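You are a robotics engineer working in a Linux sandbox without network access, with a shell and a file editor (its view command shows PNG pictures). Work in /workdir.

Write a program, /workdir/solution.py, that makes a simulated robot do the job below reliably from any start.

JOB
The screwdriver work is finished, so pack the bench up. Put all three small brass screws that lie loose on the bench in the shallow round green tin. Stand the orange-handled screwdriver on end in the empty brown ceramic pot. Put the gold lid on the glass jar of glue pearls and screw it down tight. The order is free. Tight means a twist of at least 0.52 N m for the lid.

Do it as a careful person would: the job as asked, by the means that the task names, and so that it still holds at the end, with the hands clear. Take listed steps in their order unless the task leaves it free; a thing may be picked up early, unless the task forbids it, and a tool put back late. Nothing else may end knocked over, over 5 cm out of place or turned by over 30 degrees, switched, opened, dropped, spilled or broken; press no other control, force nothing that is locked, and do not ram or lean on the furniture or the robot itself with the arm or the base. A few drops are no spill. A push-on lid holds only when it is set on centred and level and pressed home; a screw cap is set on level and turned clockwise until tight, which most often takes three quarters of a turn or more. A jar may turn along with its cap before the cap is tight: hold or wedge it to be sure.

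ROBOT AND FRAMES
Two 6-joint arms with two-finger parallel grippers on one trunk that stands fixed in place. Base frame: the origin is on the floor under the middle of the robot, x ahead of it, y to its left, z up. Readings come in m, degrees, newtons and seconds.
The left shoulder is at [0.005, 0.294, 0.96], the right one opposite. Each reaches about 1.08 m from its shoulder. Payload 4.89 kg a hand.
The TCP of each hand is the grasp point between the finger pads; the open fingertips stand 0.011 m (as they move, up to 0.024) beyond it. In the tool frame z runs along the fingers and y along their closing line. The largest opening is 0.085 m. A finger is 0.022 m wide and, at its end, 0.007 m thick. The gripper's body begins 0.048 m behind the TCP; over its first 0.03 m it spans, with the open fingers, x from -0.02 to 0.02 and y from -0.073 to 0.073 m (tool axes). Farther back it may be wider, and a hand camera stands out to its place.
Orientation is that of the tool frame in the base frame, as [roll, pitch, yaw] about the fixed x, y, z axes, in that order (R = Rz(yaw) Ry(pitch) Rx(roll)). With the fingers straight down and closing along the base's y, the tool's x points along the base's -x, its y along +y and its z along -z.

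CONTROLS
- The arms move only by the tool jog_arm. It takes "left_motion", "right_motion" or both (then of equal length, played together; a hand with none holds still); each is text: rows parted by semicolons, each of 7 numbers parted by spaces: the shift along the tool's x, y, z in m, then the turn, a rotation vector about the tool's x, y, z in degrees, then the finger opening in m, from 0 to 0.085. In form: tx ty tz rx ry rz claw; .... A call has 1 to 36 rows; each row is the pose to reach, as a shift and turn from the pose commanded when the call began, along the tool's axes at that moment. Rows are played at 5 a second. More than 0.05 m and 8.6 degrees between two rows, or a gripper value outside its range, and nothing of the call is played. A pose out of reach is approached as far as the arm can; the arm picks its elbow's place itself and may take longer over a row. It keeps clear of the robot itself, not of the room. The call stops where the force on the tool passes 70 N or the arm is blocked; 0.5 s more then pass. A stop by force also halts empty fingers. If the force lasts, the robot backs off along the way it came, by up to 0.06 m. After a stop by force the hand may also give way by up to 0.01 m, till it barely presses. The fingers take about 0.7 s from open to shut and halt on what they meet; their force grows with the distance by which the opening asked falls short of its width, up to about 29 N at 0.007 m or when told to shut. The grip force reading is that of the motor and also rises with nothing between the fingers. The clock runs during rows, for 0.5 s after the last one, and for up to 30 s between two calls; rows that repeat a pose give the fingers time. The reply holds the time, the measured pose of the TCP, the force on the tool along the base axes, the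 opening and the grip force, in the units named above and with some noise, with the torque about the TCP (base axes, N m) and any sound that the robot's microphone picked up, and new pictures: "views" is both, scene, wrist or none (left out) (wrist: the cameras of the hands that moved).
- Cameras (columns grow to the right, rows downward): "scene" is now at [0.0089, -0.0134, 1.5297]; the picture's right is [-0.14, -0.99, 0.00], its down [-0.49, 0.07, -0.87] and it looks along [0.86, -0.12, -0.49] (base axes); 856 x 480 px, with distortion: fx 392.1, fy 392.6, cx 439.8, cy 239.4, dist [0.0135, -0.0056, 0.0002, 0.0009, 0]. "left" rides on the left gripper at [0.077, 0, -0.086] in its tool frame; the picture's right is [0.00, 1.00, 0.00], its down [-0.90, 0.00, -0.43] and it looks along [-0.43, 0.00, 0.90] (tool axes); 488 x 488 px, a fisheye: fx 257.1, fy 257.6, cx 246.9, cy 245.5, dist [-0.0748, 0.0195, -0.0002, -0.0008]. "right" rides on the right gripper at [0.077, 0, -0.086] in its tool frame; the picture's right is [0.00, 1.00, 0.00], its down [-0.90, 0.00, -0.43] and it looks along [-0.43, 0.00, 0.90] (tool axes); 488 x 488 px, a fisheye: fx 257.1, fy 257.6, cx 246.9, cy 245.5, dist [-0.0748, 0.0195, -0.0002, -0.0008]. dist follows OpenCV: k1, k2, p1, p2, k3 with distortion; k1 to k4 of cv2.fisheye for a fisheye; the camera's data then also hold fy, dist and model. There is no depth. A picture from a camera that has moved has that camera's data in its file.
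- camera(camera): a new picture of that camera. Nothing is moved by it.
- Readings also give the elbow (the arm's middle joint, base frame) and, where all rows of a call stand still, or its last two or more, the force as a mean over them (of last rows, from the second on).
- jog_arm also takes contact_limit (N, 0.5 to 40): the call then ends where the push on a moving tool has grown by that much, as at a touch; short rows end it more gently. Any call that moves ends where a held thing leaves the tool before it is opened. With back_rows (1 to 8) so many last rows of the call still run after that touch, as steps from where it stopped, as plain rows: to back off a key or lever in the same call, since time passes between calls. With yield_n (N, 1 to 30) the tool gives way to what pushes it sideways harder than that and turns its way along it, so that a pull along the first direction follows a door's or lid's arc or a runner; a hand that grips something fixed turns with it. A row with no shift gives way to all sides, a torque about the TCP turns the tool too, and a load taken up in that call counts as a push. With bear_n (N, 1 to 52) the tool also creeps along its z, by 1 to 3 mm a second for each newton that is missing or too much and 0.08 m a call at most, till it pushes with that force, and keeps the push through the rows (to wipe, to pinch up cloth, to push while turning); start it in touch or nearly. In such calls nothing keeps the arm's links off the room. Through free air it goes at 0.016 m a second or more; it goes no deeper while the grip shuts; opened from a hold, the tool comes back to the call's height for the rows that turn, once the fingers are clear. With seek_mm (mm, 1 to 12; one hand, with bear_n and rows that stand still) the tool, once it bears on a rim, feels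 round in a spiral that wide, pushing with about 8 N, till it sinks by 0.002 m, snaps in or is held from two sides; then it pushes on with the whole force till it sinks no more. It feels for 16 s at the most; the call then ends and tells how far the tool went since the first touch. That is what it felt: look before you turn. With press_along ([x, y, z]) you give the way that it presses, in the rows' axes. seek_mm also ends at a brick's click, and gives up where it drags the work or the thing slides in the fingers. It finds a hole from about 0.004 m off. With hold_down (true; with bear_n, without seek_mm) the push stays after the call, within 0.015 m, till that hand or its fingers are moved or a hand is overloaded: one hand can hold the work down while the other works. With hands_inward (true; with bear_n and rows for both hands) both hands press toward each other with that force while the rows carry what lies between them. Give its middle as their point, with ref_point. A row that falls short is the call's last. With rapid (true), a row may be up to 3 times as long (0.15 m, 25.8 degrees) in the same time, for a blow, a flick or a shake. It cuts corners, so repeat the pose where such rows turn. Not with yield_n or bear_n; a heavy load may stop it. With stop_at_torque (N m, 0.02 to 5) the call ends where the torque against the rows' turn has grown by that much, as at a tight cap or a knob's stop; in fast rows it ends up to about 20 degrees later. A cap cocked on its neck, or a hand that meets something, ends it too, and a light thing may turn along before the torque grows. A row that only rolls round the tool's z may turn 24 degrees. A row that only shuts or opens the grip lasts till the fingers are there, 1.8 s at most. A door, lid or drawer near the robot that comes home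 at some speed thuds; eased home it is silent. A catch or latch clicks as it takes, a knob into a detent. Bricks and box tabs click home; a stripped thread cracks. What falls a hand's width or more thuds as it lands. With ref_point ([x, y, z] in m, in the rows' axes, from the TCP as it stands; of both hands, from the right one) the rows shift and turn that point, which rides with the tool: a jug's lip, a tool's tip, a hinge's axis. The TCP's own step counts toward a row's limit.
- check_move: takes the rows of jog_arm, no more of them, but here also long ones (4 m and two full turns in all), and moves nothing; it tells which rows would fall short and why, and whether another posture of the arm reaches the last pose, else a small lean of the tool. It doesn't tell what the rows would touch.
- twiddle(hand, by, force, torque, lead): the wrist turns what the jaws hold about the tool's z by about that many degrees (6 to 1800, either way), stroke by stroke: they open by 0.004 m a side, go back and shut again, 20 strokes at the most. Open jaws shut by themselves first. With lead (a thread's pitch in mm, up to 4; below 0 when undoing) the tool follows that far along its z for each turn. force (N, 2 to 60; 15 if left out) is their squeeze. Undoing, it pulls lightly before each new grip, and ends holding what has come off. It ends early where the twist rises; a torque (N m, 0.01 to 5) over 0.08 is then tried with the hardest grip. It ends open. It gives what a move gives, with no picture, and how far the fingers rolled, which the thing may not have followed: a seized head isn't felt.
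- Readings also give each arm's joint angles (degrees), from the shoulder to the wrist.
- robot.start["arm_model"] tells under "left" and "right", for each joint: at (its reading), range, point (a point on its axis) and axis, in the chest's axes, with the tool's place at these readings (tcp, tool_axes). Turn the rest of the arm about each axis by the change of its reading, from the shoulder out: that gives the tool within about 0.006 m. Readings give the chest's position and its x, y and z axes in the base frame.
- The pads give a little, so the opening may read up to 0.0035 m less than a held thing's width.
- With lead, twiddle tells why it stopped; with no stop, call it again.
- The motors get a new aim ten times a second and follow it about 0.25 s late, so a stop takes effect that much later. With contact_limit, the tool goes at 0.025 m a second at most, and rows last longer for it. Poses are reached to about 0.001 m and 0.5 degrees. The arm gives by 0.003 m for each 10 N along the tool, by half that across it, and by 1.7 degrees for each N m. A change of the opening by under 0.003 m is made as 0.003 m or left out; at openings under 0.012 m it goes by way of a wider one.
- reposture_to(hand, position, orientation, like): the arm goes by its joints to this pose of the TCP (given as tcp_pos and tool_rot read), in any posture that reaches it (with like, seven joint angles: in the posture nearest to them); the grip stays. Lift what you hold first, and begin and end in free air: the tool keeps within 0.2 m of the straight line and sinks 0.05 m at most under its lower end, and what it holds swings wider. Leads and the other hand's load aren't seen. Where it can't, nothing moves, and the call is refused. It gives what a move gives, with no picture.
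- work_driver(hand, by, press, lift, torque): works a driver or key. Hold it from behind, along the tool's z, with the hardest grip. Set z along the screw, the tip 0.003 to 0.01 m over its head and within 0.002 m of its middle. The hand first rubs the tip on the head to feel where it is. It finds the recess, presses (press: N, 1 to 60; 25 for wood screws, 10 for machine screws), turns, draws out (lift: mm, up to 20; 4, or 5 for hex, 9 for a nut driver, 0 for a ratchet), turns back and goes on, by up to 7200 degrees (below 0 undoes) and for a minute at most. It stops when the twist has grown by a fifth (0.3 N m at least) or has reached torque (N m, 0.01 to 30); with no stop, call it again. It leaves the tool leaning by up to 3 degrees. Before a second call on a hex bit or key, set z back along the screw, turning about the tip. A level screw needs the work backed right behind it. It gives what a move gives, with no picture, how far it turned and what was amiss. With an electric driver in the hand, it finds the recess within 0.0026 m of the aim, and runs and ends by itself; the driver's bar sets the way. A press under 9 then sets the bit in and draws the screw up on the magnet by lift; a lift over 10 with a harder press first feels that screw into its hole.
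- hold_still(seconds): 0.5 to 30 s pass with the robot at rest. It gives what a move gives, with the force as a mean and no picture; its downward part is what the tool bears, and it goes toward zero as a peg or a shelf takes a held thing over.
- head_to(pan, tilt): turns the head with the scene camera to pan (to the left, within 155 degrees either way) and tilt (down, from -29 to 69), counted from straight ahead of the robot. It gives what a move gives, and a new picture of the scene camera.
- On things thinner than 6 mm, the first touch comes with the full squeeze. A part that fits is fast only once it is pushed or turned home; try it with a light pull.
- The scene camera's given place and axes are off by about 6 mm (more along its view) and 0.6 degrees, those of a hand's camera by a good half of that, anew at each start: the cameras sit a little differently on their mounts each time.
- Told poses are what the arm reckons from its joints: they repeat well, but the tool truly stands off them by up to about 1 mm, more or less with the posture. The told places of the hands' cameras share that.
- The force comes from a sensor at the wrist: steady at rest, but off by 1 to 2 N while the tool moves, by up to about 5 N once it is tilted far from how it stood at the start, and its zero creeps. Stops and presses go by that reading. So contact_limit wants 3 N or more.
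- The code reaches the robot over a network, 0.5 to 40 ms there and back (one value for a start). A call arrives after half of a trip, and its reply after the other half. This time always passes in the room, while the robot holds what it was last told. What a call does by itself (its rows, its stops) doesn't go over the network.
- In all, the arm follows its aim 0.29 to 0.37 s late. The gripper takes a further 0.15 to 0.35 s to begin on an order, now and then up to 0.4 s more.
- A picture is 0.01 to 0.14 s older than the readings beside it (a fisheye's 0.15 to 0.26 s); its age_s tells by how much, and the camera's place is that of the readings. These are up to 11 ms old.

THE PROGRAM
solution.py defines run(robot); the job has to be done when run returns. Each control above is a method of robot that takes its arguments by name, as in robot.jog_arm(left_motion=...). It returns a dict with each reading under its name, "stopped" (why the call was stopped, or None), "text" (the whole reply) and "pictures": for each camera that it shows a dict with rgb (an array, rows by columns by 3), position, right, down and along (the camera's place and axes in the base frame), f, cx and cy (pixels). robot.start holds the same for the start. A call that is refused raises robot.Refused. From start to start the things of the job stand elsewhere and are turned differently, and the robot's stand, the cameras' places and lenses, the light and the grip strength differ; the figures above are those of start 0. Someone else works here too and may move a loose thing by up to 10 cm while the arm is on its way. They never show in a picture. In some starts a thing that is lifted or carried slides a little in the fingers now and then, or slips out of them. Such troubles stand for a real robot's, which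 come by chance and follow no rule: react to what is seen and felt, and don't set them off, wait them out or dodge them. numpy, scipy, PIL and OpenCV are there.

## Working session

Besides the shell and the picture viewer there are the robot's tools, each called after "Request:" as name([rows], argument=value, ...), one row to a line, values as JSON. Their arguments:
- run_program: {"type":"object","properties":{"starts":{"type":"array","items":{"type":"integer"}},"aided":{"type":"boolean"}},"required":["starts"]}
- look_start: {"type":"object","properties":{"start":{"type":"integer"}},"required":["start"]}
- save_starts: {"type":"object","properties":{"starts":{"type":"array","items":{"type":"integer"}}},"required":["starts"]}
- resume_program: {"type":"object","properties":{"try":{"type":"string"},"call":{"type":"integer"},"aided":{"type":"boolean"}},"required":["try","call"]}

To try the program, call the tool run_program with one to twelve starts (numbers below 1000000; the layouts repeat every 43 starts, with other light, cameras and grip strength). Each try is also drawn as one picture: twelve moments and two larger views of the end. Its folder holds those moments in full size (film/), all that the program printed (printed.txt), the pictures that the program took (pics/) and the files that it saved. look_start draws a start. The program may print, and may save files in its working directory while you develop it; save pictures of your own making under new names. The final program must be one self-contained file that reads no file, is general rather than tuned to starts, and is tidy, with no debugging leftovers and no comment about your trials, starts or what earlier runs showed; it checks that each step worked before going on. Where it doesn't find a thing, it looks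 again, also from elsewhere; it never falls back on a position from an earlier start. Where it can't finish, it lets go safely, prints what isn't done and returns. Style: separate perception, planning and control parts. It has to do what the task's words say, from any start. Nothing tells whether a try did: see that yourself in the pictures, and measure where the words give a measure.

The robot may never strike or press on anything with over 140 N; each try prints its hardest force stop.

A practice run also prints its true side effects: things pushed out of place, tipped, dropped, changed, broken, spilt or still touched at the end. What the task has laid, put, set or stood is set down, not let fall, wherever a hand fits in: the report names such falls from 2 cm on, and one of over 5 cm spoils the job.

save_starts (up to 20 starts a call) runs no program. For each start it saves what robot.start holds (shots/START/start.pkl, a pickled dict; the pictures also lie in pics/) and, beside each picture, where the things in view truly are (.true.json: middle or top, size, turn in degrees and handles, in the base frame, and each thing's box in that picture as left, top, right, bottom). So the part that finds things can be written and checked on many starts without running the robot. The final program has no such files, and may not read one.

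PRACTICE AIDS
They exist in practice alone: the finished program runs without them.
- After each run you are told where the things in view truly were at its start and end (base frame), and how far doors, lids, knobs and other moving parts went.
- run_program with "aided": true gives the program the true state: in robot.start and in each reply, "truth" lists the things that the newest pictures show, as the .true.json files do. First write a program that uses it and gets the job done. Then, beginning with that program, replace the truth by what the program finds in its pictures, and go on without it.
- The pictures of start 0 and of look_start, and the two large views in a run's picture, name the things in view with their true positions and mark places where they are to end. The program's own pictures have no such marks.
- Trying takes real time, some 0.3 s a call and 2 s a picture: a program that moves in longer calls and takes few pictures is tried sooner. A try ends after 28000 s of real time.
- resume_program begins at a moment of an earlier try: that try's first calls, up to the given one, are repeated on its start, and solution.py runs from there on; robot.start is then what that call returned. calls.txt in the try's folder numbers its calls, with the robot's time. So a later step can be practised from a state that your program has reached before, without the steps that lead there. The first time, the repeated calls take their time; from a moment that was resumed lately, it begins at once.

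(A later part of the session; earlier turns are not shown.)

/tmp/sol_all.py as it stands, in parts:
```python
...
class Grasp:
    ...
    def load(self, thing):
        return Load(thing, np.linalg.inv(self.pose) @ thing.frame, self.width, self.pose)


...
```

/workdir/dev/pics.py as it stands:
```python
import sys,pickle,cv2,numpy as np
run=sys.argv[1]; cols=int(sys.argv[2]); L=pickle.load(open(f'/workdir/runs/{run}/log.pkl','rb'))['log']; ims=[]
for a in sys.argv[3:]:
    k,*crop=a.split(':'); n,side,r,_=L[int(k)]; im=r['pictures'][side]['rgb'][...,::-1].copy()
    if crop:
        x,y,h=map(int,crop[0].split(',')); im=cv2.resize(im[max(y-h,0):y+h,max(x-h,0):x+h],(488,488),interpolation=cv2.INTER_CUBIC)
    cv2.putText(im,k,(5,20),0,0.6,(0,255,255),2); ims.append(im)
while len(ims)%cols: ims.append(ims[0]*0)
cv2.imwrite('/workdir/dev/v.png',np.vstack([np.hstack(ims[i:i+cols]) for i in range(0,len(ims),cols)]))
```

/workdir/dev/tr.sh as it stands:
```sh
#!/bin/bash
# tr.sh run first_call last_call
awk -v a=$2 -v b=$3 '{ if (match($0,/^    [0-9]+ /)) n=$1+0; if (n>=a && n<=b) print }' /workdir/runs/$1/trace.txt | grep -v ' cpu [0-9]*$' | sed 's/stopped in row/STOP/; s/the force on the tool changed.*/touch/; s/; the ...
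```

```bash
cd /workdir && dev/tr.sh 025_start14 21 62 | grep -v "jog 3 \|jog 2 " | cut -c1-140; python3 dev/pics.py 025_start14 3 7 10 12 13 15 16
```

```text
    21 56s r jog 23  (0.4193 -0.6173 0.3216 h0 l0 r0) w0.0853 [0.0, -0.3, 0.2] g0 Tz -0.01 
  -> level 0.9343 edge 0.680
     tin (0.7536 -0.3897 h0) fit 0.77 err (-0 0) z0.010 yaw-70 tilt0
     pot (0.7714 -0.2515 h0) fit 0.92 err (-1 0) z0.042 yaw+92 tilt0
     jar (0.7366 0.0670 h0) fit 0.65 err (-1 0) z0.054 yaw+137 tilt0
     lid (0.8183 0.2002 h0) fit 0.70 err (-2 0) z0.007 yaw+90 tilt0
     screwdriver (0.7900 -0.0855 h-10) fit 0.49 err (-1 1) z0.015 yaw-3 tilt0
     screw (0.7860 -0.1540 h-173) fit 0.76 err (-1 1) z0.005 yaw+0 tilt0
     screw (0.7820 -0.0160 h149) fit 0.68 err (-1 1) z0.005 yaw+1 tilt0
     screw (0.8840 -0.2120 h60) fit 0.47 err (1 4) z0.005 yaw-5 tilt0
    22 88s r jog 19  (0.7813 -0.3177 0.1140 h70 l0 r0) w0.0853 [0.1, 0.3, 0.0] g0 Tz -0.02 
    23 camera right pic 9
  -> tin (0.7536 -0.3898 h0) fit 0.85 err (-0 0) z0.010 yaw-70 tilt0
  TIN count 0 area 0 pic 9
  -> right (0.7764 -0.1550 0.0241 h6 l-8 r0) o0.028 cost 0.4
    24 93s r jog 16  (0.7840 -0.1543 0.0824 h6 l-8 r0) w0.0283 [-0.2, -0.4, 0.5] g0 Tz -0.02 
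    25 camera right pic 10
  -> screw (0.7865 -0.1540 h-173) fit 0.90 err (-1 1) z0.005 yaw+0 tilt0
  -> right (0.7769 -0.1550 0.0241 h6 l-8 r0) o0.028 cost 0.1
    26 95s r jog 4  (0.7851 -0.1545 0.0838 h6 l-8 r0) w0.0283 [0.1, -0.3, 0.6] g0 Tz -0.02 
    27 100s r jog 23 c (0.7767 -0.1546 0.0249 h6 l-8 r0) w0.0283 [-0.5, -0.1, 1.2] g0 Tz -0.02 STOP 22 (right hand): touch
    32 108s r jog 5  (0.7807 -0.1542 0.0523 h6 l-8 r0) w0.0105 [0.1, 0.3, -0.2] g38 Tz -0.02 
    33 112s r jog 21  (0.8083 -0.3901 0.0593 h0 l-8 r0) w0.0105 [-0.2, -0.4, 0.0] g38 Tz -0.02 
    34 camera right pic 11
  LOAD screw pic 11 true-expected in tool mm [-1.  0. -2.] tilt 5
  -> tin (0.7538 -0.3891 h0) fit 0.92 err (-0 1) z0.010 yaw-70 tilt0
    35 114s r jog 6  (0.7588 -0.3894 0.0592 h0 l-8 r0) w0.0105 [0.0, 0.0, 0.4] g39 Tz -0.02 
    36 117s r jog 19 c (0.7592 -0.3887 0.0292 h0 l-8 r0) w0.0105 [-0.3, 0.2, 1.5] g39 Tz -0.01 STOP 11 (right hand): touch
    38 121s r jog 9  (0.7678 -0.3886 0.0888 h0 l-8 r0) w0.0221 [0.2, -0.3, -0.3] g0 Tz -0.02 
    39 124s r jog 8  (0.8298 -0.4021 0.1130 h-10 l0 r0) w0.0848 [0.0, 0.1, 0.8] g0 Tz -0.02 
    40 camera right pic 12
  -> tin (0.7534 -0.3894 h0) fit 0.86 err (-1 1) z0.010 yaw-70 tilt0
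  TIN count 1 area 139 pic 12
  -> right (0.7742 -0.0115 0.0228 h-20 l0 r0) o0.028 cost 0.7
    41 129s r jog 18  (0.7736 -0.0120 0.0829 h-20 l0 r0) w0.0283 [0.0, -0.2, 0.4] g0 Tz -0.01 
    42 camera right pic 13
  -> screw (0.7820 -0.0155 h148) fit 0.97 err (-1 1) z0.005 yaw-1 tilt0
  -> right (0.7737 -0.0105 0.0241 h-22 l-8 r0) o0.028 cost 0.6
    43 132s r jog 5  (0.7814 -0.0131 0.0834 h-22 l-8 r0) w0.0283 [-0.1, -0.1, 0.0] g0 Tz -0.02 
    44 137s r jog 23 c (0.7743 -0.0114 0.0248 h-22 l-8 r0) w0.0283 [0.2, 0.3, 1.3] g0 Tz 0.0 STOP 22 (right hand): touch
    49 145s r jog 5  (0.7774 -0.0125 0.0523 h-22 l-8 r0) w0.0105 [0.0, 0.1, -0.1] g39 Tz -0.02 
    50 150s r jog 21  (0.8496 -0.2609 0.0968 h-88 l-5 r0) w0.0105 [0.1, 0.5, 0.0] g39 Tz -0.01 
    51 155s r jog 21  (0.7053 -0.4167 0.0590 h-150 l-8 r0) w0.0105 [-0.3, 0.1, 0.2] g39 Tz -0.01 
    52 camera right pic 14
  LOAD screw pic 14 true-expected in tool mm [-1. -1. -2.] tilt 1
  -> tin (0.7533 -0.3897 h0) fit 0.90 err (-1 0) z0.010 yaw-70 tilt0
    53 157s r jog 6  (0.7479 -0.3923 0.0591 h-150 l-8 r0) w0.0105 [-0.2, 0.0, 0.4] g39 Tz -0.02 
    54 159s r jog 19 c (0.7479 -0.3914 0.0357 h-150 l-8 r0) w0.0105 [0.7, 0.2, 0.9] g39 Tz -0.03 STOP 7 (right hand): touch
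    56 163s r jog 9  (0.7408 -0.3959 0.0956 h-150 l-8 r0) w0.0216 [0.4, 0.6, 0.2] g0 Tz -0.03 
    57 166s r jog 8  (0.6865 -0.4283 0.1126 h-150 l0 r0) w0.0853 [0.2, 0.2, 0.7] g0 Tz -0.02 
    58 camera right pic 15
  -> tin (0.7535 -0.3898 h0) fit 0.82 err (-1 0) z0.010 yaw-70 tilt0
  TIN count 2 area 292 pic 15
    59 170s r jog 13  (0.8709 -0.2884 0.1137 h-100 l0 r0) w0.0853 [0.2, -0.1, 0.1] g0 Tz -0.02 
    60 camera right pic 16
!! relocate the screw does not show where it was expected {'screw': [([0.77, -0.389, 0.944], 9), ([0.906, -0.247, 0.939], 62), ([0.739, -0.3
!! inspect the screw does not show where it was expected 
!! pack_screws no further screw was found 
    61 175s r jog 21  (0.4179 -0.6181 0.3179 h0 l0 r0) w0.0853 [0.1, 0.5, 0.2] g0 Tz -0.01 
    62 180s l jog 16  (0.7668 0.3813 0.1830 h-30 l0 r0) w0.0853 [0.5, 0.1, -0.5] g0 Tz 0.01 
```

View /workdir/dev/v.png

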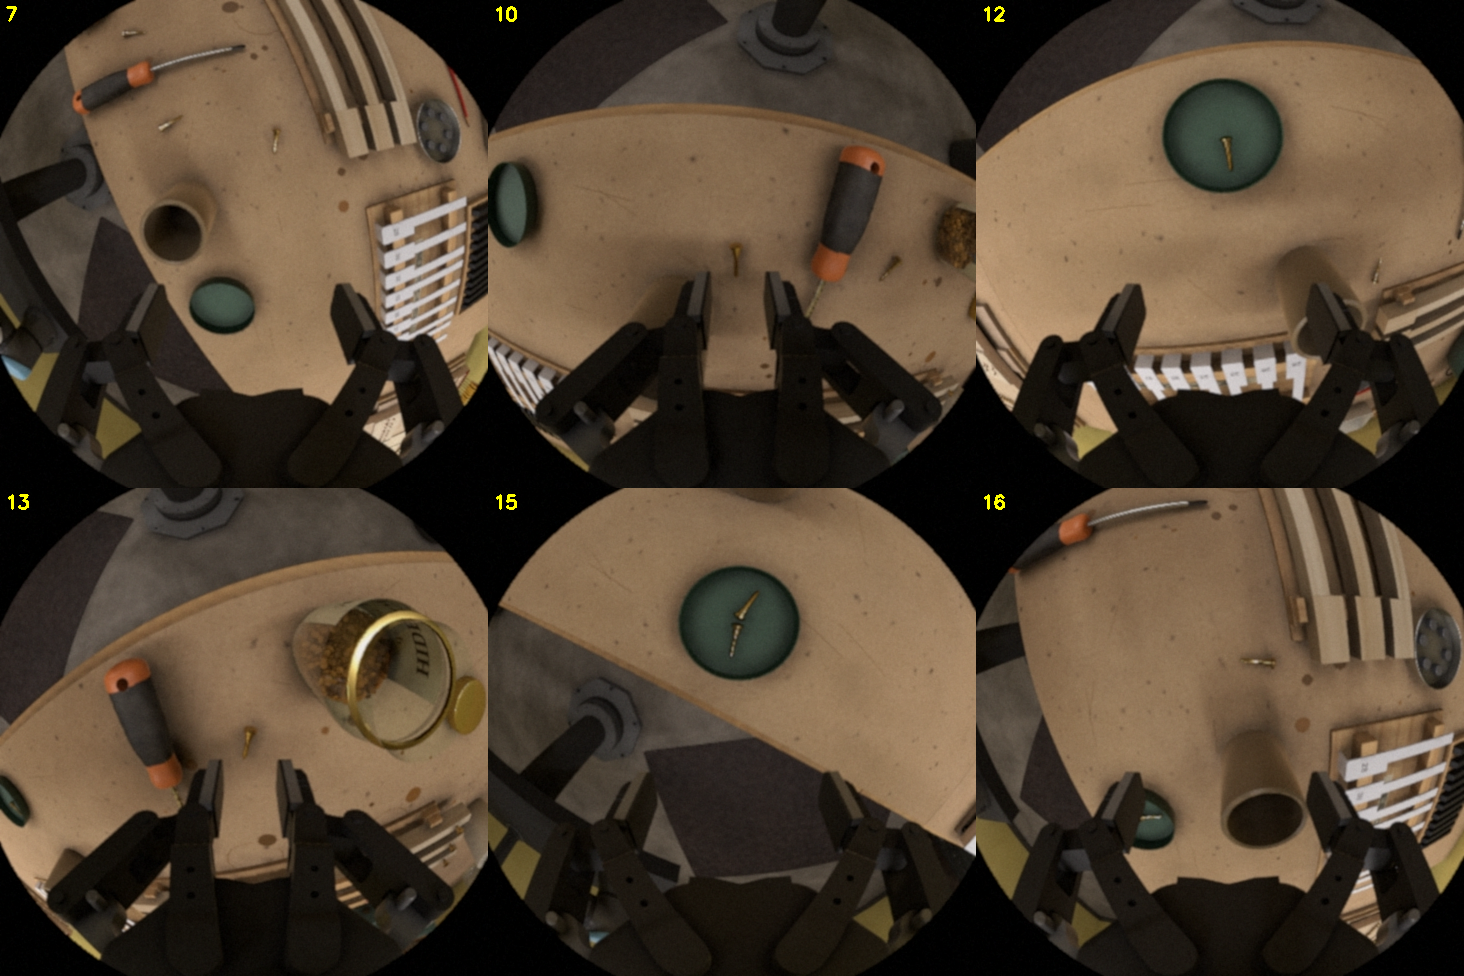

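```bash
cd /workdir && cat > /tmp/w1.py <<'E'
import pickle,sys
L=pickle.load(open(f'/workdir/runs/{sys.argv[1]}/log.pkl','rb'))['log']; last={}
for k,(n,side,r,R) in enumerate(L):
    for t in r.get('truth',[]):
        if t['name'] in ('brush jar','green tin','jar of glue pearls','lid','cross screwdriver'):
            c=t['centre']; p=last.get(t['name'])
            if p and max(abs(a-b) for a,b in zip(c,p[0]))>0.004: print('pic',p[1],'->',k,'call',n,t['name'],p[0],'->',c,t['yaw'])
            last[t['name']]=(c,k)
E
python3 /tmp/w1.py 025_start14; echo; python3 /tmp/w1.py 025_start5; cat runs/025_start14/calls.txt | sed -n 22,25p | cut -c1-600; ls runs/025_start14 runs/025_start14/film
```

```text
pic 8 -> 9 call 23 brush jar [0.772, -0.252, 0.977] -> [0.827, -0.204, 0.977] -98.0
pic 9 -> 10 call 25 brush jar [0.827, -0.204, 0.977] -> [0.834, -0.198, 0.977] -98.0
pic 10 -> 11 call 34 brush jar [0.834, -0.198, 0.977] -> [0.889, -0.337, 0.977] -61.0
pic 30 -> 31 call 109 lid [0.82, 0.2, 0.942] -> [0.744, 0.019, 1.064] -90.0
pic 31 -> 32 call 150 lid [0.744, 0.019, 1.064] -> [0.739, 0.067, 1.042] -80.0
pic 34 -> 35 call 195 cross screwdriver [0.791, -0.086, 0.95] -> [0.9, -0.344, 1.139] 22.0
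pic 35 -> 36 call 198 cross screwdriver [0.9, -0.344, 1.139] -> [0.89, -0.334, 1.041] 30.0
pic 36 -> 37 call 201 cross screwdriver [0.89, -0.334, 1.041] -> [0.884, -0.331, 1.04] 125.0

pic 18 -> 19 call 78 green tin [0.77, -0.482, 0.945] -> [0.766, -0.48, 0.945] 100.0
pic 20 -> 21 call 91 jar of glue pearls [0.802, 0.029, 0.989] -> [0.782, 0.062, 0.989] 53.0
pic 21 -> 22 call 97 lid [0.77, 0.2, 0.942] -> [0.764, 0.014, 1.064] -120.0
pic 22 -> 23 call 138 lid [0.764, 0.014, 1.064] -> [0.782, 0.062, 1.042] -120.0
pic 25 -> 26 call 187 jar of glue pearls [0.787, 0.06, 0.989] -> [0.803, 0.028, 0.989] 50.0
pic 25 -> 26 call 187 lid [0.787, 0.06, 1.039] -> [0.803, 0.028, 1.039] -21.0
pic 26 -> 27 call 194 cross screwdriver [0.674, 0.063, 0.95] -> [0.846, -0.092, 1.142] -112.0
pic 27 -> 28 call 197 cross screwdriver [0.846, -0.092, 1.142] -> [0.825, -0.094, 1.041] -124.0
22 88.2 s jog_arm
23 88.2 s camera
24 92.8 s jog_arm
25 92.8 s camera
runs/025_start14:
calls.txt
film
film.png
log.pkl
pics
printed.txt
solution.py
trace.txt

runs/025_start14/film:
00_0s.png
01_29s.png
02_51s.png
03_101s.png
04_121s.png
05_155s.png
06_189s.png
07_259s.png
08_310s.png
09_384s.png
10_450s.png
11_538s.png
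```

```bash
cd /workdir && grep -B3 "left the tool" runs/01[3-9]*/trace.txt runs/02*/trace.txt | cut -c1-190; for r in runs/01[45]_* runs/02[245]_*; do [ -f $r/log.pkl ] && { echo $r; python3 /tmp/w1.py ${r#runs/} | grep "brush jar\|green tin" | cut -c1-120; }; done 2>/dev/null | grep -B1 "^pic"
```

```text
runs/015_start2/trace.txt-    27 100s r jog 23 c (0.8857 -0.1410 0.0265 h105 l-8 r-5) w0.0276 [0.3, 0.3, 0.9] Tz 0.02 stopped in row 23 (right hand): the force on the tool changed by as much
runs/015_start2/trace.txt-    28 101s r jog 2  (0.8856 -0.1407 0.0275 h105 l-8 r-5) w0.0276 [0.2, 0.7, 0.4] Tz 0.02 
runs/015_start2/trace.txt-    29 102s r jog 3  (0.8856 -0.1407 0.0275 h105 l-8 r-5) w0.0103 [-0.1, 0.2, 0.4] Tz 0.03 
runs/015_start2/trace.txt:    30 104s r jog 5  (0.8822 -0.1377 0.0550 h105 l-8 r-5) w0.0000 [-0.2, -0.1, -0.5] Tz 0.0 stopped in row 5 (right hand): the held thing left the tool; the command
--
runs/015_start5/trace.txt-    167 568s l jog 3  (0.8045 0.0288 0.0993 h-90 l6 r0) w0.0672 [-0.1, -0.2, -2.4] Tz -0.01 
runs/015_start5/trace.txt-place cpu 165
runs/015_start5/trace.txt-set_down cpu 165
runs/015_start5/trace.txt:    168 570s l jog 5  (0.7819 0.0597 0.1042 h-90 l6 r0) w0.0568 [-1.0, -0.4, 3.3] Tz 0.01 stopped in row 5 (left hand): the held thing left the tool; the commanded 
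runs/015_start5/trace.txt:!! set_down the left arm was stopped: stopped in row 5 (left hand): the held thing left the tool; the commanded pose is now the measured one 
runs/015_start5/trace.txt:!! place the left arm was stopped: stopped in row 5 (left hand): the held thing left the tool; the commanded pose is now the measured one 
runs/015_start5/trace.txt:!! seal_jar the left arm was stopped: stopped in row 5 (left hand): the held thing left the tool; the commanded pose is now the measured one 
--
runs/024_start28/trace.txt-    31 106s r jog 3  (0.8379 0.0528 0.0266 h83 l16 r0) w0.0180 [0.1, 1.3, 3.1] g0 Tz 0.03 
runs/024_start28/trace.txt-    32 107s r jog 3  (0.8376 0.0533 0.0267 h83 l16 r0) w0.0104 [-1.1, 0.0, 3.2] g1 Tz 0.0 
runs/024_start28/trace.txt-    33 109s r jog 3  (0.8375 0.0533 0.0267 h83 l16 r0) w0.0104 [-0.4, 1.2, 2.7] g22 Tz 0.01 
runs/024_start28/trace.txt:    34 111s r jog 5  (0.8371 0.0457 0.0518 h83 l16 r0) w0.0000 [-0.1, 0.8, -0.2] g14 Tz 0.02 stopped in row 5 (right hand): the held thing left the tool; the comma
runs/022_start28
pic 11 -> 12 call 38 green tin [0.698, -0.319, 0.945] -> [0.694, -0.321, 0.945] 150.0
--
runs/025_start14
pic 8 -> 9 call 23 brush jar [0.772, -0.252, 0.977] -> [0.827, -0.204, 0.977] -98.0
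pic 9 -> 10 call 25 brush jar [0.827, -0.204, 0.977] -> [0.834, -0.198, 0.977] -98.0
pic 10 -> 11 call 34 brush jar [0.834, -0.198, 0.977] -> [0.889, -0.337, 0.977] -61.0
--
runs/025_start5
pic 18 -> 19 call 78 green tin [0.77, -0.482, 0.945] -> [0.766, -0.48, 0.945] 100.0
```

```bash
cd /workdir && wc -l src/*.py && cat src/00_head.py src/10_geometry.py src/15_shapes.py
```

```text
   17 src/00_head.py
  123 src/10_geometry.py
   41 src/15_shapes.py
  147 src/20_view.py
   60 src/21_calib.py
  219 src/22_kinds.py
  188 src/24_bench.py
  114 src/30_arm.py
  144 src/38_grasps.py
  235 src/40_planner.py
  183 src/50_control.py
  276 src/60_worker.py
  122 src/70_job.py
 1869 total
"""Packs up the bench: screws into the tin, screwdriver into the pot, lid tight on the glue jar.

The file has five parts: geometry, perception (pictures to a model of the bench), planning (that
model to reachable, collision-free poses), control (poses to robot calls) and the job itself.
Lengths are in metres, angles in degrees, positions in the robot's base frame.
"""
import copy
import itertools
import math
from collections import Counter
from dataclasses import dataclass, replace

import cv2
import numpy as np
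from scipy import ndimage, optimize
from scipy.spatial.transform import Rotation


# ======================================================================================
# Geometry
# ======================================================================================

FORWARD, LEFT, UP = np.eye(3)


class Trouble(Exception):
    """A step did not work out; the job puts itself in order and tries again."""


class OutOfReach(Trouble):
    """No hand can do what a step needs."""


def unit(vector):
    return np.asarray(vector, float) / np.linalg.norm(vector)


def wrap(angle):
    return (angle + 180.0) % 360.0 - 180.0


def direction(heading):
    """Level unit vector(s) at the given heading(s)."""
    angle = np.radians(heading)
    return np.stack([np.cos(angle), np.sin(angle), np.zeros_like(angle)], axis=-1)


def heading_of(vector):
    return math.degrees(math.atan2(vector[1], vector[0]))


def apart(a, b):
    """Level distance between two points."""
    return math.hypot(a[0] - b[0], a[1] - b[1])


def at_height(point, z):
    return np.array([point[0], point[1], z])


def turn(axis, angle):
    return Rotation.from_rotvec(unit(axis) * angle, degrees=True).as_matrix()


def tool_axes(heading, lean=0.0, roll=0.0):
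    """Fingers down, closing across `heading`, the camera on the side that faces away from it.

    `lean` swings the fingers toward the heading, `roll` swings them to its left.
    """
    angles = np.stack(np.broadcast_arrays(180.0 - roll, lean, heading + 180.0), axis=-1)
    return Rotation.from_euler("xyz", angles, degrees=True).as_matrix()


def make_pose(position, axes):
    """One pose, or a stack of them."""
    position = np.asarray(position, float)
    pose = np.zeros(np.broadcast_shapes(position.shape[:-1], axes.shape[:-2]) + (4, 4))
    pose[..., :3, :3], pose[..., :3, 3], pose[..., 3, 3] = axes, position, 1.0
    return pose


def level_pose(position, heading):
    return make_pose(position, turn(UP, heading))


def pose_holding(point, axes, local):
    """The pose with these axes that brings the tool-frame point `local` to `point`."""
    return make_pose(point - np.einsum("...ij,...j->...i", axes, local), axes)


def shifted(pose, shift):
    return make_pose(pose[..., :3, 3] + shift, pose[..., :3, :3])


def backed(pose, distance):
    """The pose drawn back along its own z."""
    return shifted(pose, -distance * pose[..., :3, 2])


def rolled(pose, angle):
    """The pose turned about its own z: clockwise from above when the fingers point down."""
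    return make_pose(pose[:3, 3], pose[:3, :3] @ turn(UP, angle))


def roll_between(a, b):
    """How far pose `b` is rolled from pose `a`."""
    return heading_of(a[:3, :3].T @ b[:3, 0])


def transform(pose, points):
    return np.asarray(points) @ np.swapaxes(pose[..., :3, :3], -1, -2) + pose[..., None, :3, 3]


def combinations_of(*choices):
    """All combinations of the choices, as one flat array for each of them."""
    return [values.ravel() for values in np.meshgrid(*map(np.asarray, choices), indexing="ij")]


def pose_gap(a, b):
    """Distance and angle between two poses."""
    cosine = (np.trace(a[:3, :3].T @ b[:3, :3]) - 1) / 2
    return np.linalg.norm(b[:3, 3] - a[:3, 3]), math.degrees(math.acos(np.clip(cosine, -1, 1)))


def straight(start, end, step=0.03, swing=6.0):
    """Evenly spaced poses on the straight way from `start` (left out) to `end`."""
    length, angle = pose_gap(start, end)
    count = max(1, math.ceil(length / step), math.ceil(angle / swing))
    share = np.arange(1, count + 1)[:, None] / count
    rotation = Rotation.from_matrix(start[:3, :3].T @ end[:3, :3]).as_rotvec()
    poses = np.tile(np.eye(4), (count, 1, 1))
    poses[:, :3, :3] = start[:3, :3] @ Rotation.from_rotvec(share * rotation).as_matrix()
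    poses[:, :3, 3] = start[:3, 3] + share * (end[:3, 3] - start[:3, 3])
    return poses


def balls_along(start, end, radius, count):
    """Rows of (x, y, z, radius) for balls strung from `start` to `end`."""
    return np.column_stack([np.linspace(start, end, count), np.full(count, radius)])



OPEN = 0.085
CAMERA_PLACE = np.array([0.077, 0.0, -0.086])
CAMERA_AXES = np.column_stack([LEFT, unit([-0.90, 0.0, -0.43]), unit([-0.43, 0.0, 0.90])])
IMAGE_CIRCLE = 264


def fingertip(opening):
    """How far the fingertips stand beyond the TCP; they advance as the fingers close."""
    return float(np.interp(opening, [0.015, 0.03, 0.045, 0.058, 0.07, 0.085],
                           [0.0242, 0.0234, 0.0215, 0.0191, 0.0157, 0.0107]))


def finger_balls(opening):
    """The two pads and their backing, as balls in the tool frame."""
    tip, half = fingertip(opening), opening / 2
    parts = []
    for side in (-1, 1):
        pad, back = side * (half + 0.0035), side * (half + 0.007)
        for x in (-0.0075, 0.0, 0.0075):
            parts.append(balls_along([x, pad, tip - 0.0035], [x, pad, tip - 0.012], 0.0037, 2))
        for x in (-0.0045, 0.0045):
            parts.append(balls_along([x, back, tip - 0.012], [x, back, tip - 0.034], 0.007, 4))
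    return np.vstack(parts)


def hand_balls(opening):
    """Linkages, body and camera, as balls in the tool frame."""
    tip, half = fingertip(opening), opening / 2
    parts = [balls_along([0, 0, -0.11], [0, 0, -0.20], 0.042, 5),
             balls_along([0.035, 0, -0.105], [0.06, 0, -0.10], 0.013, 2),
             [[0, 0, -0.08, 0.031], [-0.032, 0, -0.095, 0.02], [0.081, 0, -0.096, 0.023]]]
    for side in (-1, 1):
        parts.append([[0, side * 0.02, -0.066, 0.019], [0, side * 0.022, -0.09, 0.023]])
        for x in (-0.007, 0.007):
            parts.append(balls_along([x, side * (half + 0.02), tip - 0.05],
                                     [x, side * (0.054 + 0.1 * half), -0.074 - 0.3 * half], 0.012, 4))
            parts.append(balls_along([x, side * (half + 0.008), tip - 0.046],
                                     [x, side * 0.02, -0.06], 0.011, 3))
    return np.vstack(parts)
```

```bash
cd /workdir && cat src/20_view.py src/21_calib.py
```

```text
# ======================================================================================
# Perception
# ======================================================================================

ROUGH_BENCH_HEIGHT = 0.935
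TIN_FLOOR = 0.004
POT_FLOOR = 0.006
SCREW_AREA = 0.00014


def ramp(values, low, high):
    return np.clip((values - low) / (high - low), 0.0, 1.0).astype(np.float32)


def blur(image, sigma):
    return cv2.GaussianBlur(image.astype(np.float32), (0, 0), sigma)


def shrink(mask, cells):
    return cv2.erode(mask.astype(np.uint8), np.ones((2 * cells + 1,) * 2, np.uint8)) > 0


def peak(score):
    """Index of the largest value, to a fraction of a cell, and that value."""
    top = np.array(np.unravel_index(np.argmax(score), score.shape))
    index = top.astype(float)
    for axis, step in enumerate(np.eye(2, dtype=int)):
        if 0 < top[axis] < score.shape[axis] - 1:
            before, at, after = (score[tuple(top + k * step)] for k in (-1, 0, 1))
            index[axis] += 0.5 * (after - before) / (2 * at - before - after + 1e-9)
    return index, float(score[tuple(top)])


@dataclass(frozen=True)
class Grid:
    """A level raster over the bench: rows run along x, columns along y."""
    corner: tuple
    shape: tuple
    cell: float

    @classmethod
    def between(cls, low, high, cell):
        return cls((low[0], low[1]), tuple(round((high[i] - low[i]) / cell) + 1 for i in (0, 1)), cell)

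    @classmethod
    def around(cls, point, radius, cell):
        return cls.between(np.subtract(point[:2], radius), np.add(point[:2], radius), cell)

    def with_cell(self, cell):
        return Grid.between(self.corner, self.place(np.subtract(self.shape, 1), 0.0), cell)

    def place(self, index, z):
        level = np.asarray(index, float) * self.cell + self.corner
        return np.concatenate([level, np.full(level.shape[:-1] + (1,), z)], axis=-1)

    def index(self, points):
        return (np.asarray(points)[..., :2] - self.corner) / self.cell

    def points(self, z):
        return self.place(np.moveaxis(np.indices(self.shape), 0, -1), z)


class Lens:
    """A hand camera's fisheye optics, and how its true mount differs from the told one."""

    def __init__(self, picture):
        self.focal = np.array([picture["f"], picture["fy"]])
        self.centre = np.array([picture["cx"], picture["cy"]])
        self.bend = [*picture["dist"][3::-1], 1.0]
        self.mount = np.zeros(6)

    def _spread(self, angle):
        return angle * np.polyval(self.bend, angle ** 2)

    def pixels(self, local):
        aside = np.hypot(local[..., 0], local[..., 1]) + 1e-9
        scale = self._spread(np.arctan2(aside, local[..., 2])) / aside
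        return local[..., :2] * scale[..., None] * self.focal + self.centre

    def rays(self, pixels):
        flat = (np.asarray(pixels, float) - self.centre) / self.focal
        spread, angles = np.linalg.norm(flat, axis=-1, keepdims=True) + 1e-9, np.linspace(0, 1.2, 400)
        angle = np.interp(spread, self._spread(angles), angles)
        return np.concatenate([flat / spread * np.sin(angle), np.cos(angle)], axis=-1)


class View:
    """One picture, with the parts masked out that show the robot's own hand.

    Three of its tones are log ratios to the bench's colour, which takes out exposure and colour
    cast: lighter, redder (red over green) and yellower (green over blue). The fourth marks glare.
    """

    def __init__(self, picture, lens, opening):
        self.lens = lens
        self.told = make_pose(picture["position"], np.column_stack(
            [picture["right"], picture["down"], picture["along"]]))
        red, green, blue = np.moveaxis(np.log(picture["rgb"].astype(np.float32) + 8.0), -1, 0)
        self.clear = np.ones(red.shape, np.uint8)
        self._mask_hand(opening)
        tones = np.dstack([(red + green + blue) / 3, red - green, green - blue])
        wooden = (self.clear > 0) & (red > green + 0.04) & (green > blue + 0.08) & (green > math.log(55))
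        tones -= np.median(tones[wooden if wooden.any() else self.clear > 0], axis=0)
        self.tones = np.dstack([tones, ramp(np.minimum(red, green), math.log(235), math.log(252))])

    def _mask_hand(self, opening):
        rows, columns = np.indices(self.clear.shape)
        self.clear[np.hypot(columns - self.lens.centre[0], rows - self.lens.centre[1]) > IMAGE_CIRCLE] = 0
        balls = np.vstack([finger_balls(opening), hand_balls(opening)])
        local = (balls[:, :3] - CAMERA_PLACE) @ CAMERA_AXES
        for centre, radius in zip(local, balls[:, 3]):
            distance = np.linalg.norm(centre)
            if centre[2] > 0.4 * distance and distance > 2 * radius:
                size = self.lens.focal[0] * math.asin((radius + 0.002) / distance)
                cv2.circle(self.clear, tuple(int(v) for v in self.lens.pixels(centre)), int(size), 0, -1)

    def without(self, outlines):
        """The view with bodies masked out as well, each given by points on its outline."""
        view = copy.copy(self)
        view.clear = self.clear.copy()
        for outline in outlines:
            if np.all((outline - self.pose[:3, 3]) @ self.pose[:3, 2] > 0):
                cv2.fillConvexPoly(view.clear, cv2.convexHull(self.pixels(outline).round().astype(np.int32)), 0)
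        return view

    @property
    def pose(self):
        mount = self.lens.mount
        return self.told @ make_pose(mount[:3], Rotation.from_rotvec(mount[3:]).as_matrix())

    def pixels(self, points):
        pose = self.pose
        return self.lens.pixels((points - pose[:3, 3]) @ pose[:3, :3])

    def sample(self, points):
        """The tones seen at a two-dimensional array of points, and which of them are in sight."""
        where = self.pixels(points).astype(np.float32)
        return (cv2.remap(self.tones, where, None, cv2.INTER_LINEAR, borderMode=cv2.BORDER_REPLICATE),
                cv2.remap(self.clear, where, None, cv2.INTER_NEAREST) > 0)

    def trust(self, points):
        """How much this view counts at the points: most where it looks steeply and from near by."""
        sight = self.pose[:3, 3] - points
        distance = np.linalg.norm(sight, axis=-1)
        return (np.maximum(sight[..., 2], 0.0) / distance) ** 3 * (0.25 / distance) ** 2


def match_specks(views, grid, level, half=10, reach=14):
    """Specks of the bench top that show in two views: the views' numbers and the specks' rays."""
    points, plans = grid.points(level), []
    for view in views:
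        tones, seen = view.sample(points)
        grey, eye = tones[..., 0], view.pose[:3, 3]
        seen &= np.linalg.norm(points - eye, axis=-1) < 1.5 * (eye[2] - level)
        calm = shrink(seen & (np.abs(blur(grey, 3) - blur(grey, 12)) < 0.12), half)
        plans.append((blur(grey, 1) - blur(grey, 5), calm))
    numbers, rays, size = [], [], half + reach
    for pair in itertools.combinations(range(len(views)), 2):
        (first, calm), (second, also_calm) = (plans[number] for number in pair)
        usable = np.pad((calm & also_calm)[size:-size, size:-size], size).astype(np.uint8)
        corners = cv2.goodFeaturesToTrack(first, 60, 0.03, 12, mask=usable, blockSize=5)
        for column, row in [] if corners is None else corners[:, 0].astype(int):
            index, likeness = peak(cv2.matchTemplate(
                second[row - size:row + size + 1, column - size:column + size + 1],
                first[row - half:row + half + 1, column - half:column + half + 1], cv2.TM_CCOEFF_NORMED))
            if likeness > 0.7:
                places = grid.place([(row, column), index - reach + (row, column)], level)
                numbers.append(pair)
                rays.append([(place - views[number].pose[:3, 3]) @ views[number].pose[:3, :3]
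                             for number, place in zip(pair, places)])
    return np.array(numbers, int).reshape(-1, 2), np.array(rays).reshape(-1, 2, 3)


def calibrate(views, grid, level):
    """Corrects the cameras' mounts until the views agree on the specks; returns the bench's height.

    Each view may also stand off by a little on its own, as the arm does from posture to posture.
    """
    numbers, rays = match_specks(views, grid, level)
    lenses = list(dict.fromkeys(view.lens for view in views))
    owner = [lenses.index(view.lens) for view in views]
    told = np.array([view.told for view in views])
    spread = np.concatenate([[0.001], np.tile([0.003] * 3 + [0.005] * 3, len(lenses)),
                             np.full(3 * len(views), 0.0005)])

    def unpack(guess):
        rise, mounts, offsets = np.split(guess * spread, [1, 1 + 6 * len(lenses)])
        return level + rise[0], mounts.reshape(-1, 6), offsets.reshape(-1, 3)

    def gaps(guess):
        height, mounts, offsets = unpack(guess)
        eyes = told[:, :3, 3] + np.einsum("vij,vj->vi", told[:, :3, :3], mounts[owner, :3]) + offsets
        axes = told[:, :3, :3] @ Rotation.from_rotvec(mounts[owner, 3:]).as_matrix()
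        sight = np.einsum("mkij,mkj->mki", axes[numbers], rays)
        hits = eyes[numbers] + sight * (height - eyes[numbers][..., 2:]) / sight[..., 2:]
        return hits[:, 0, :2] - hits[:, 1, :2]

    guess = np.zeros(len(spread))
    for tolerance in (0.008, 0.004, 0.002, 0.001, 0.0007, 0.0007):
        weights = 1 / (1 + np.sum(gaps(guess) ** 2, axis=1, keepdims=True) / tolerance ** 2) / 0.0005
        guess = optimize.least_squares(lambda x: np.concatenate([(gaps(x) * weights).ravel(), x]), guess).x
    height, mounts, _ = unpack(guess)
    for lens, mount in zip(lenses, mounts):
        lens.mount = mount
    return height
```

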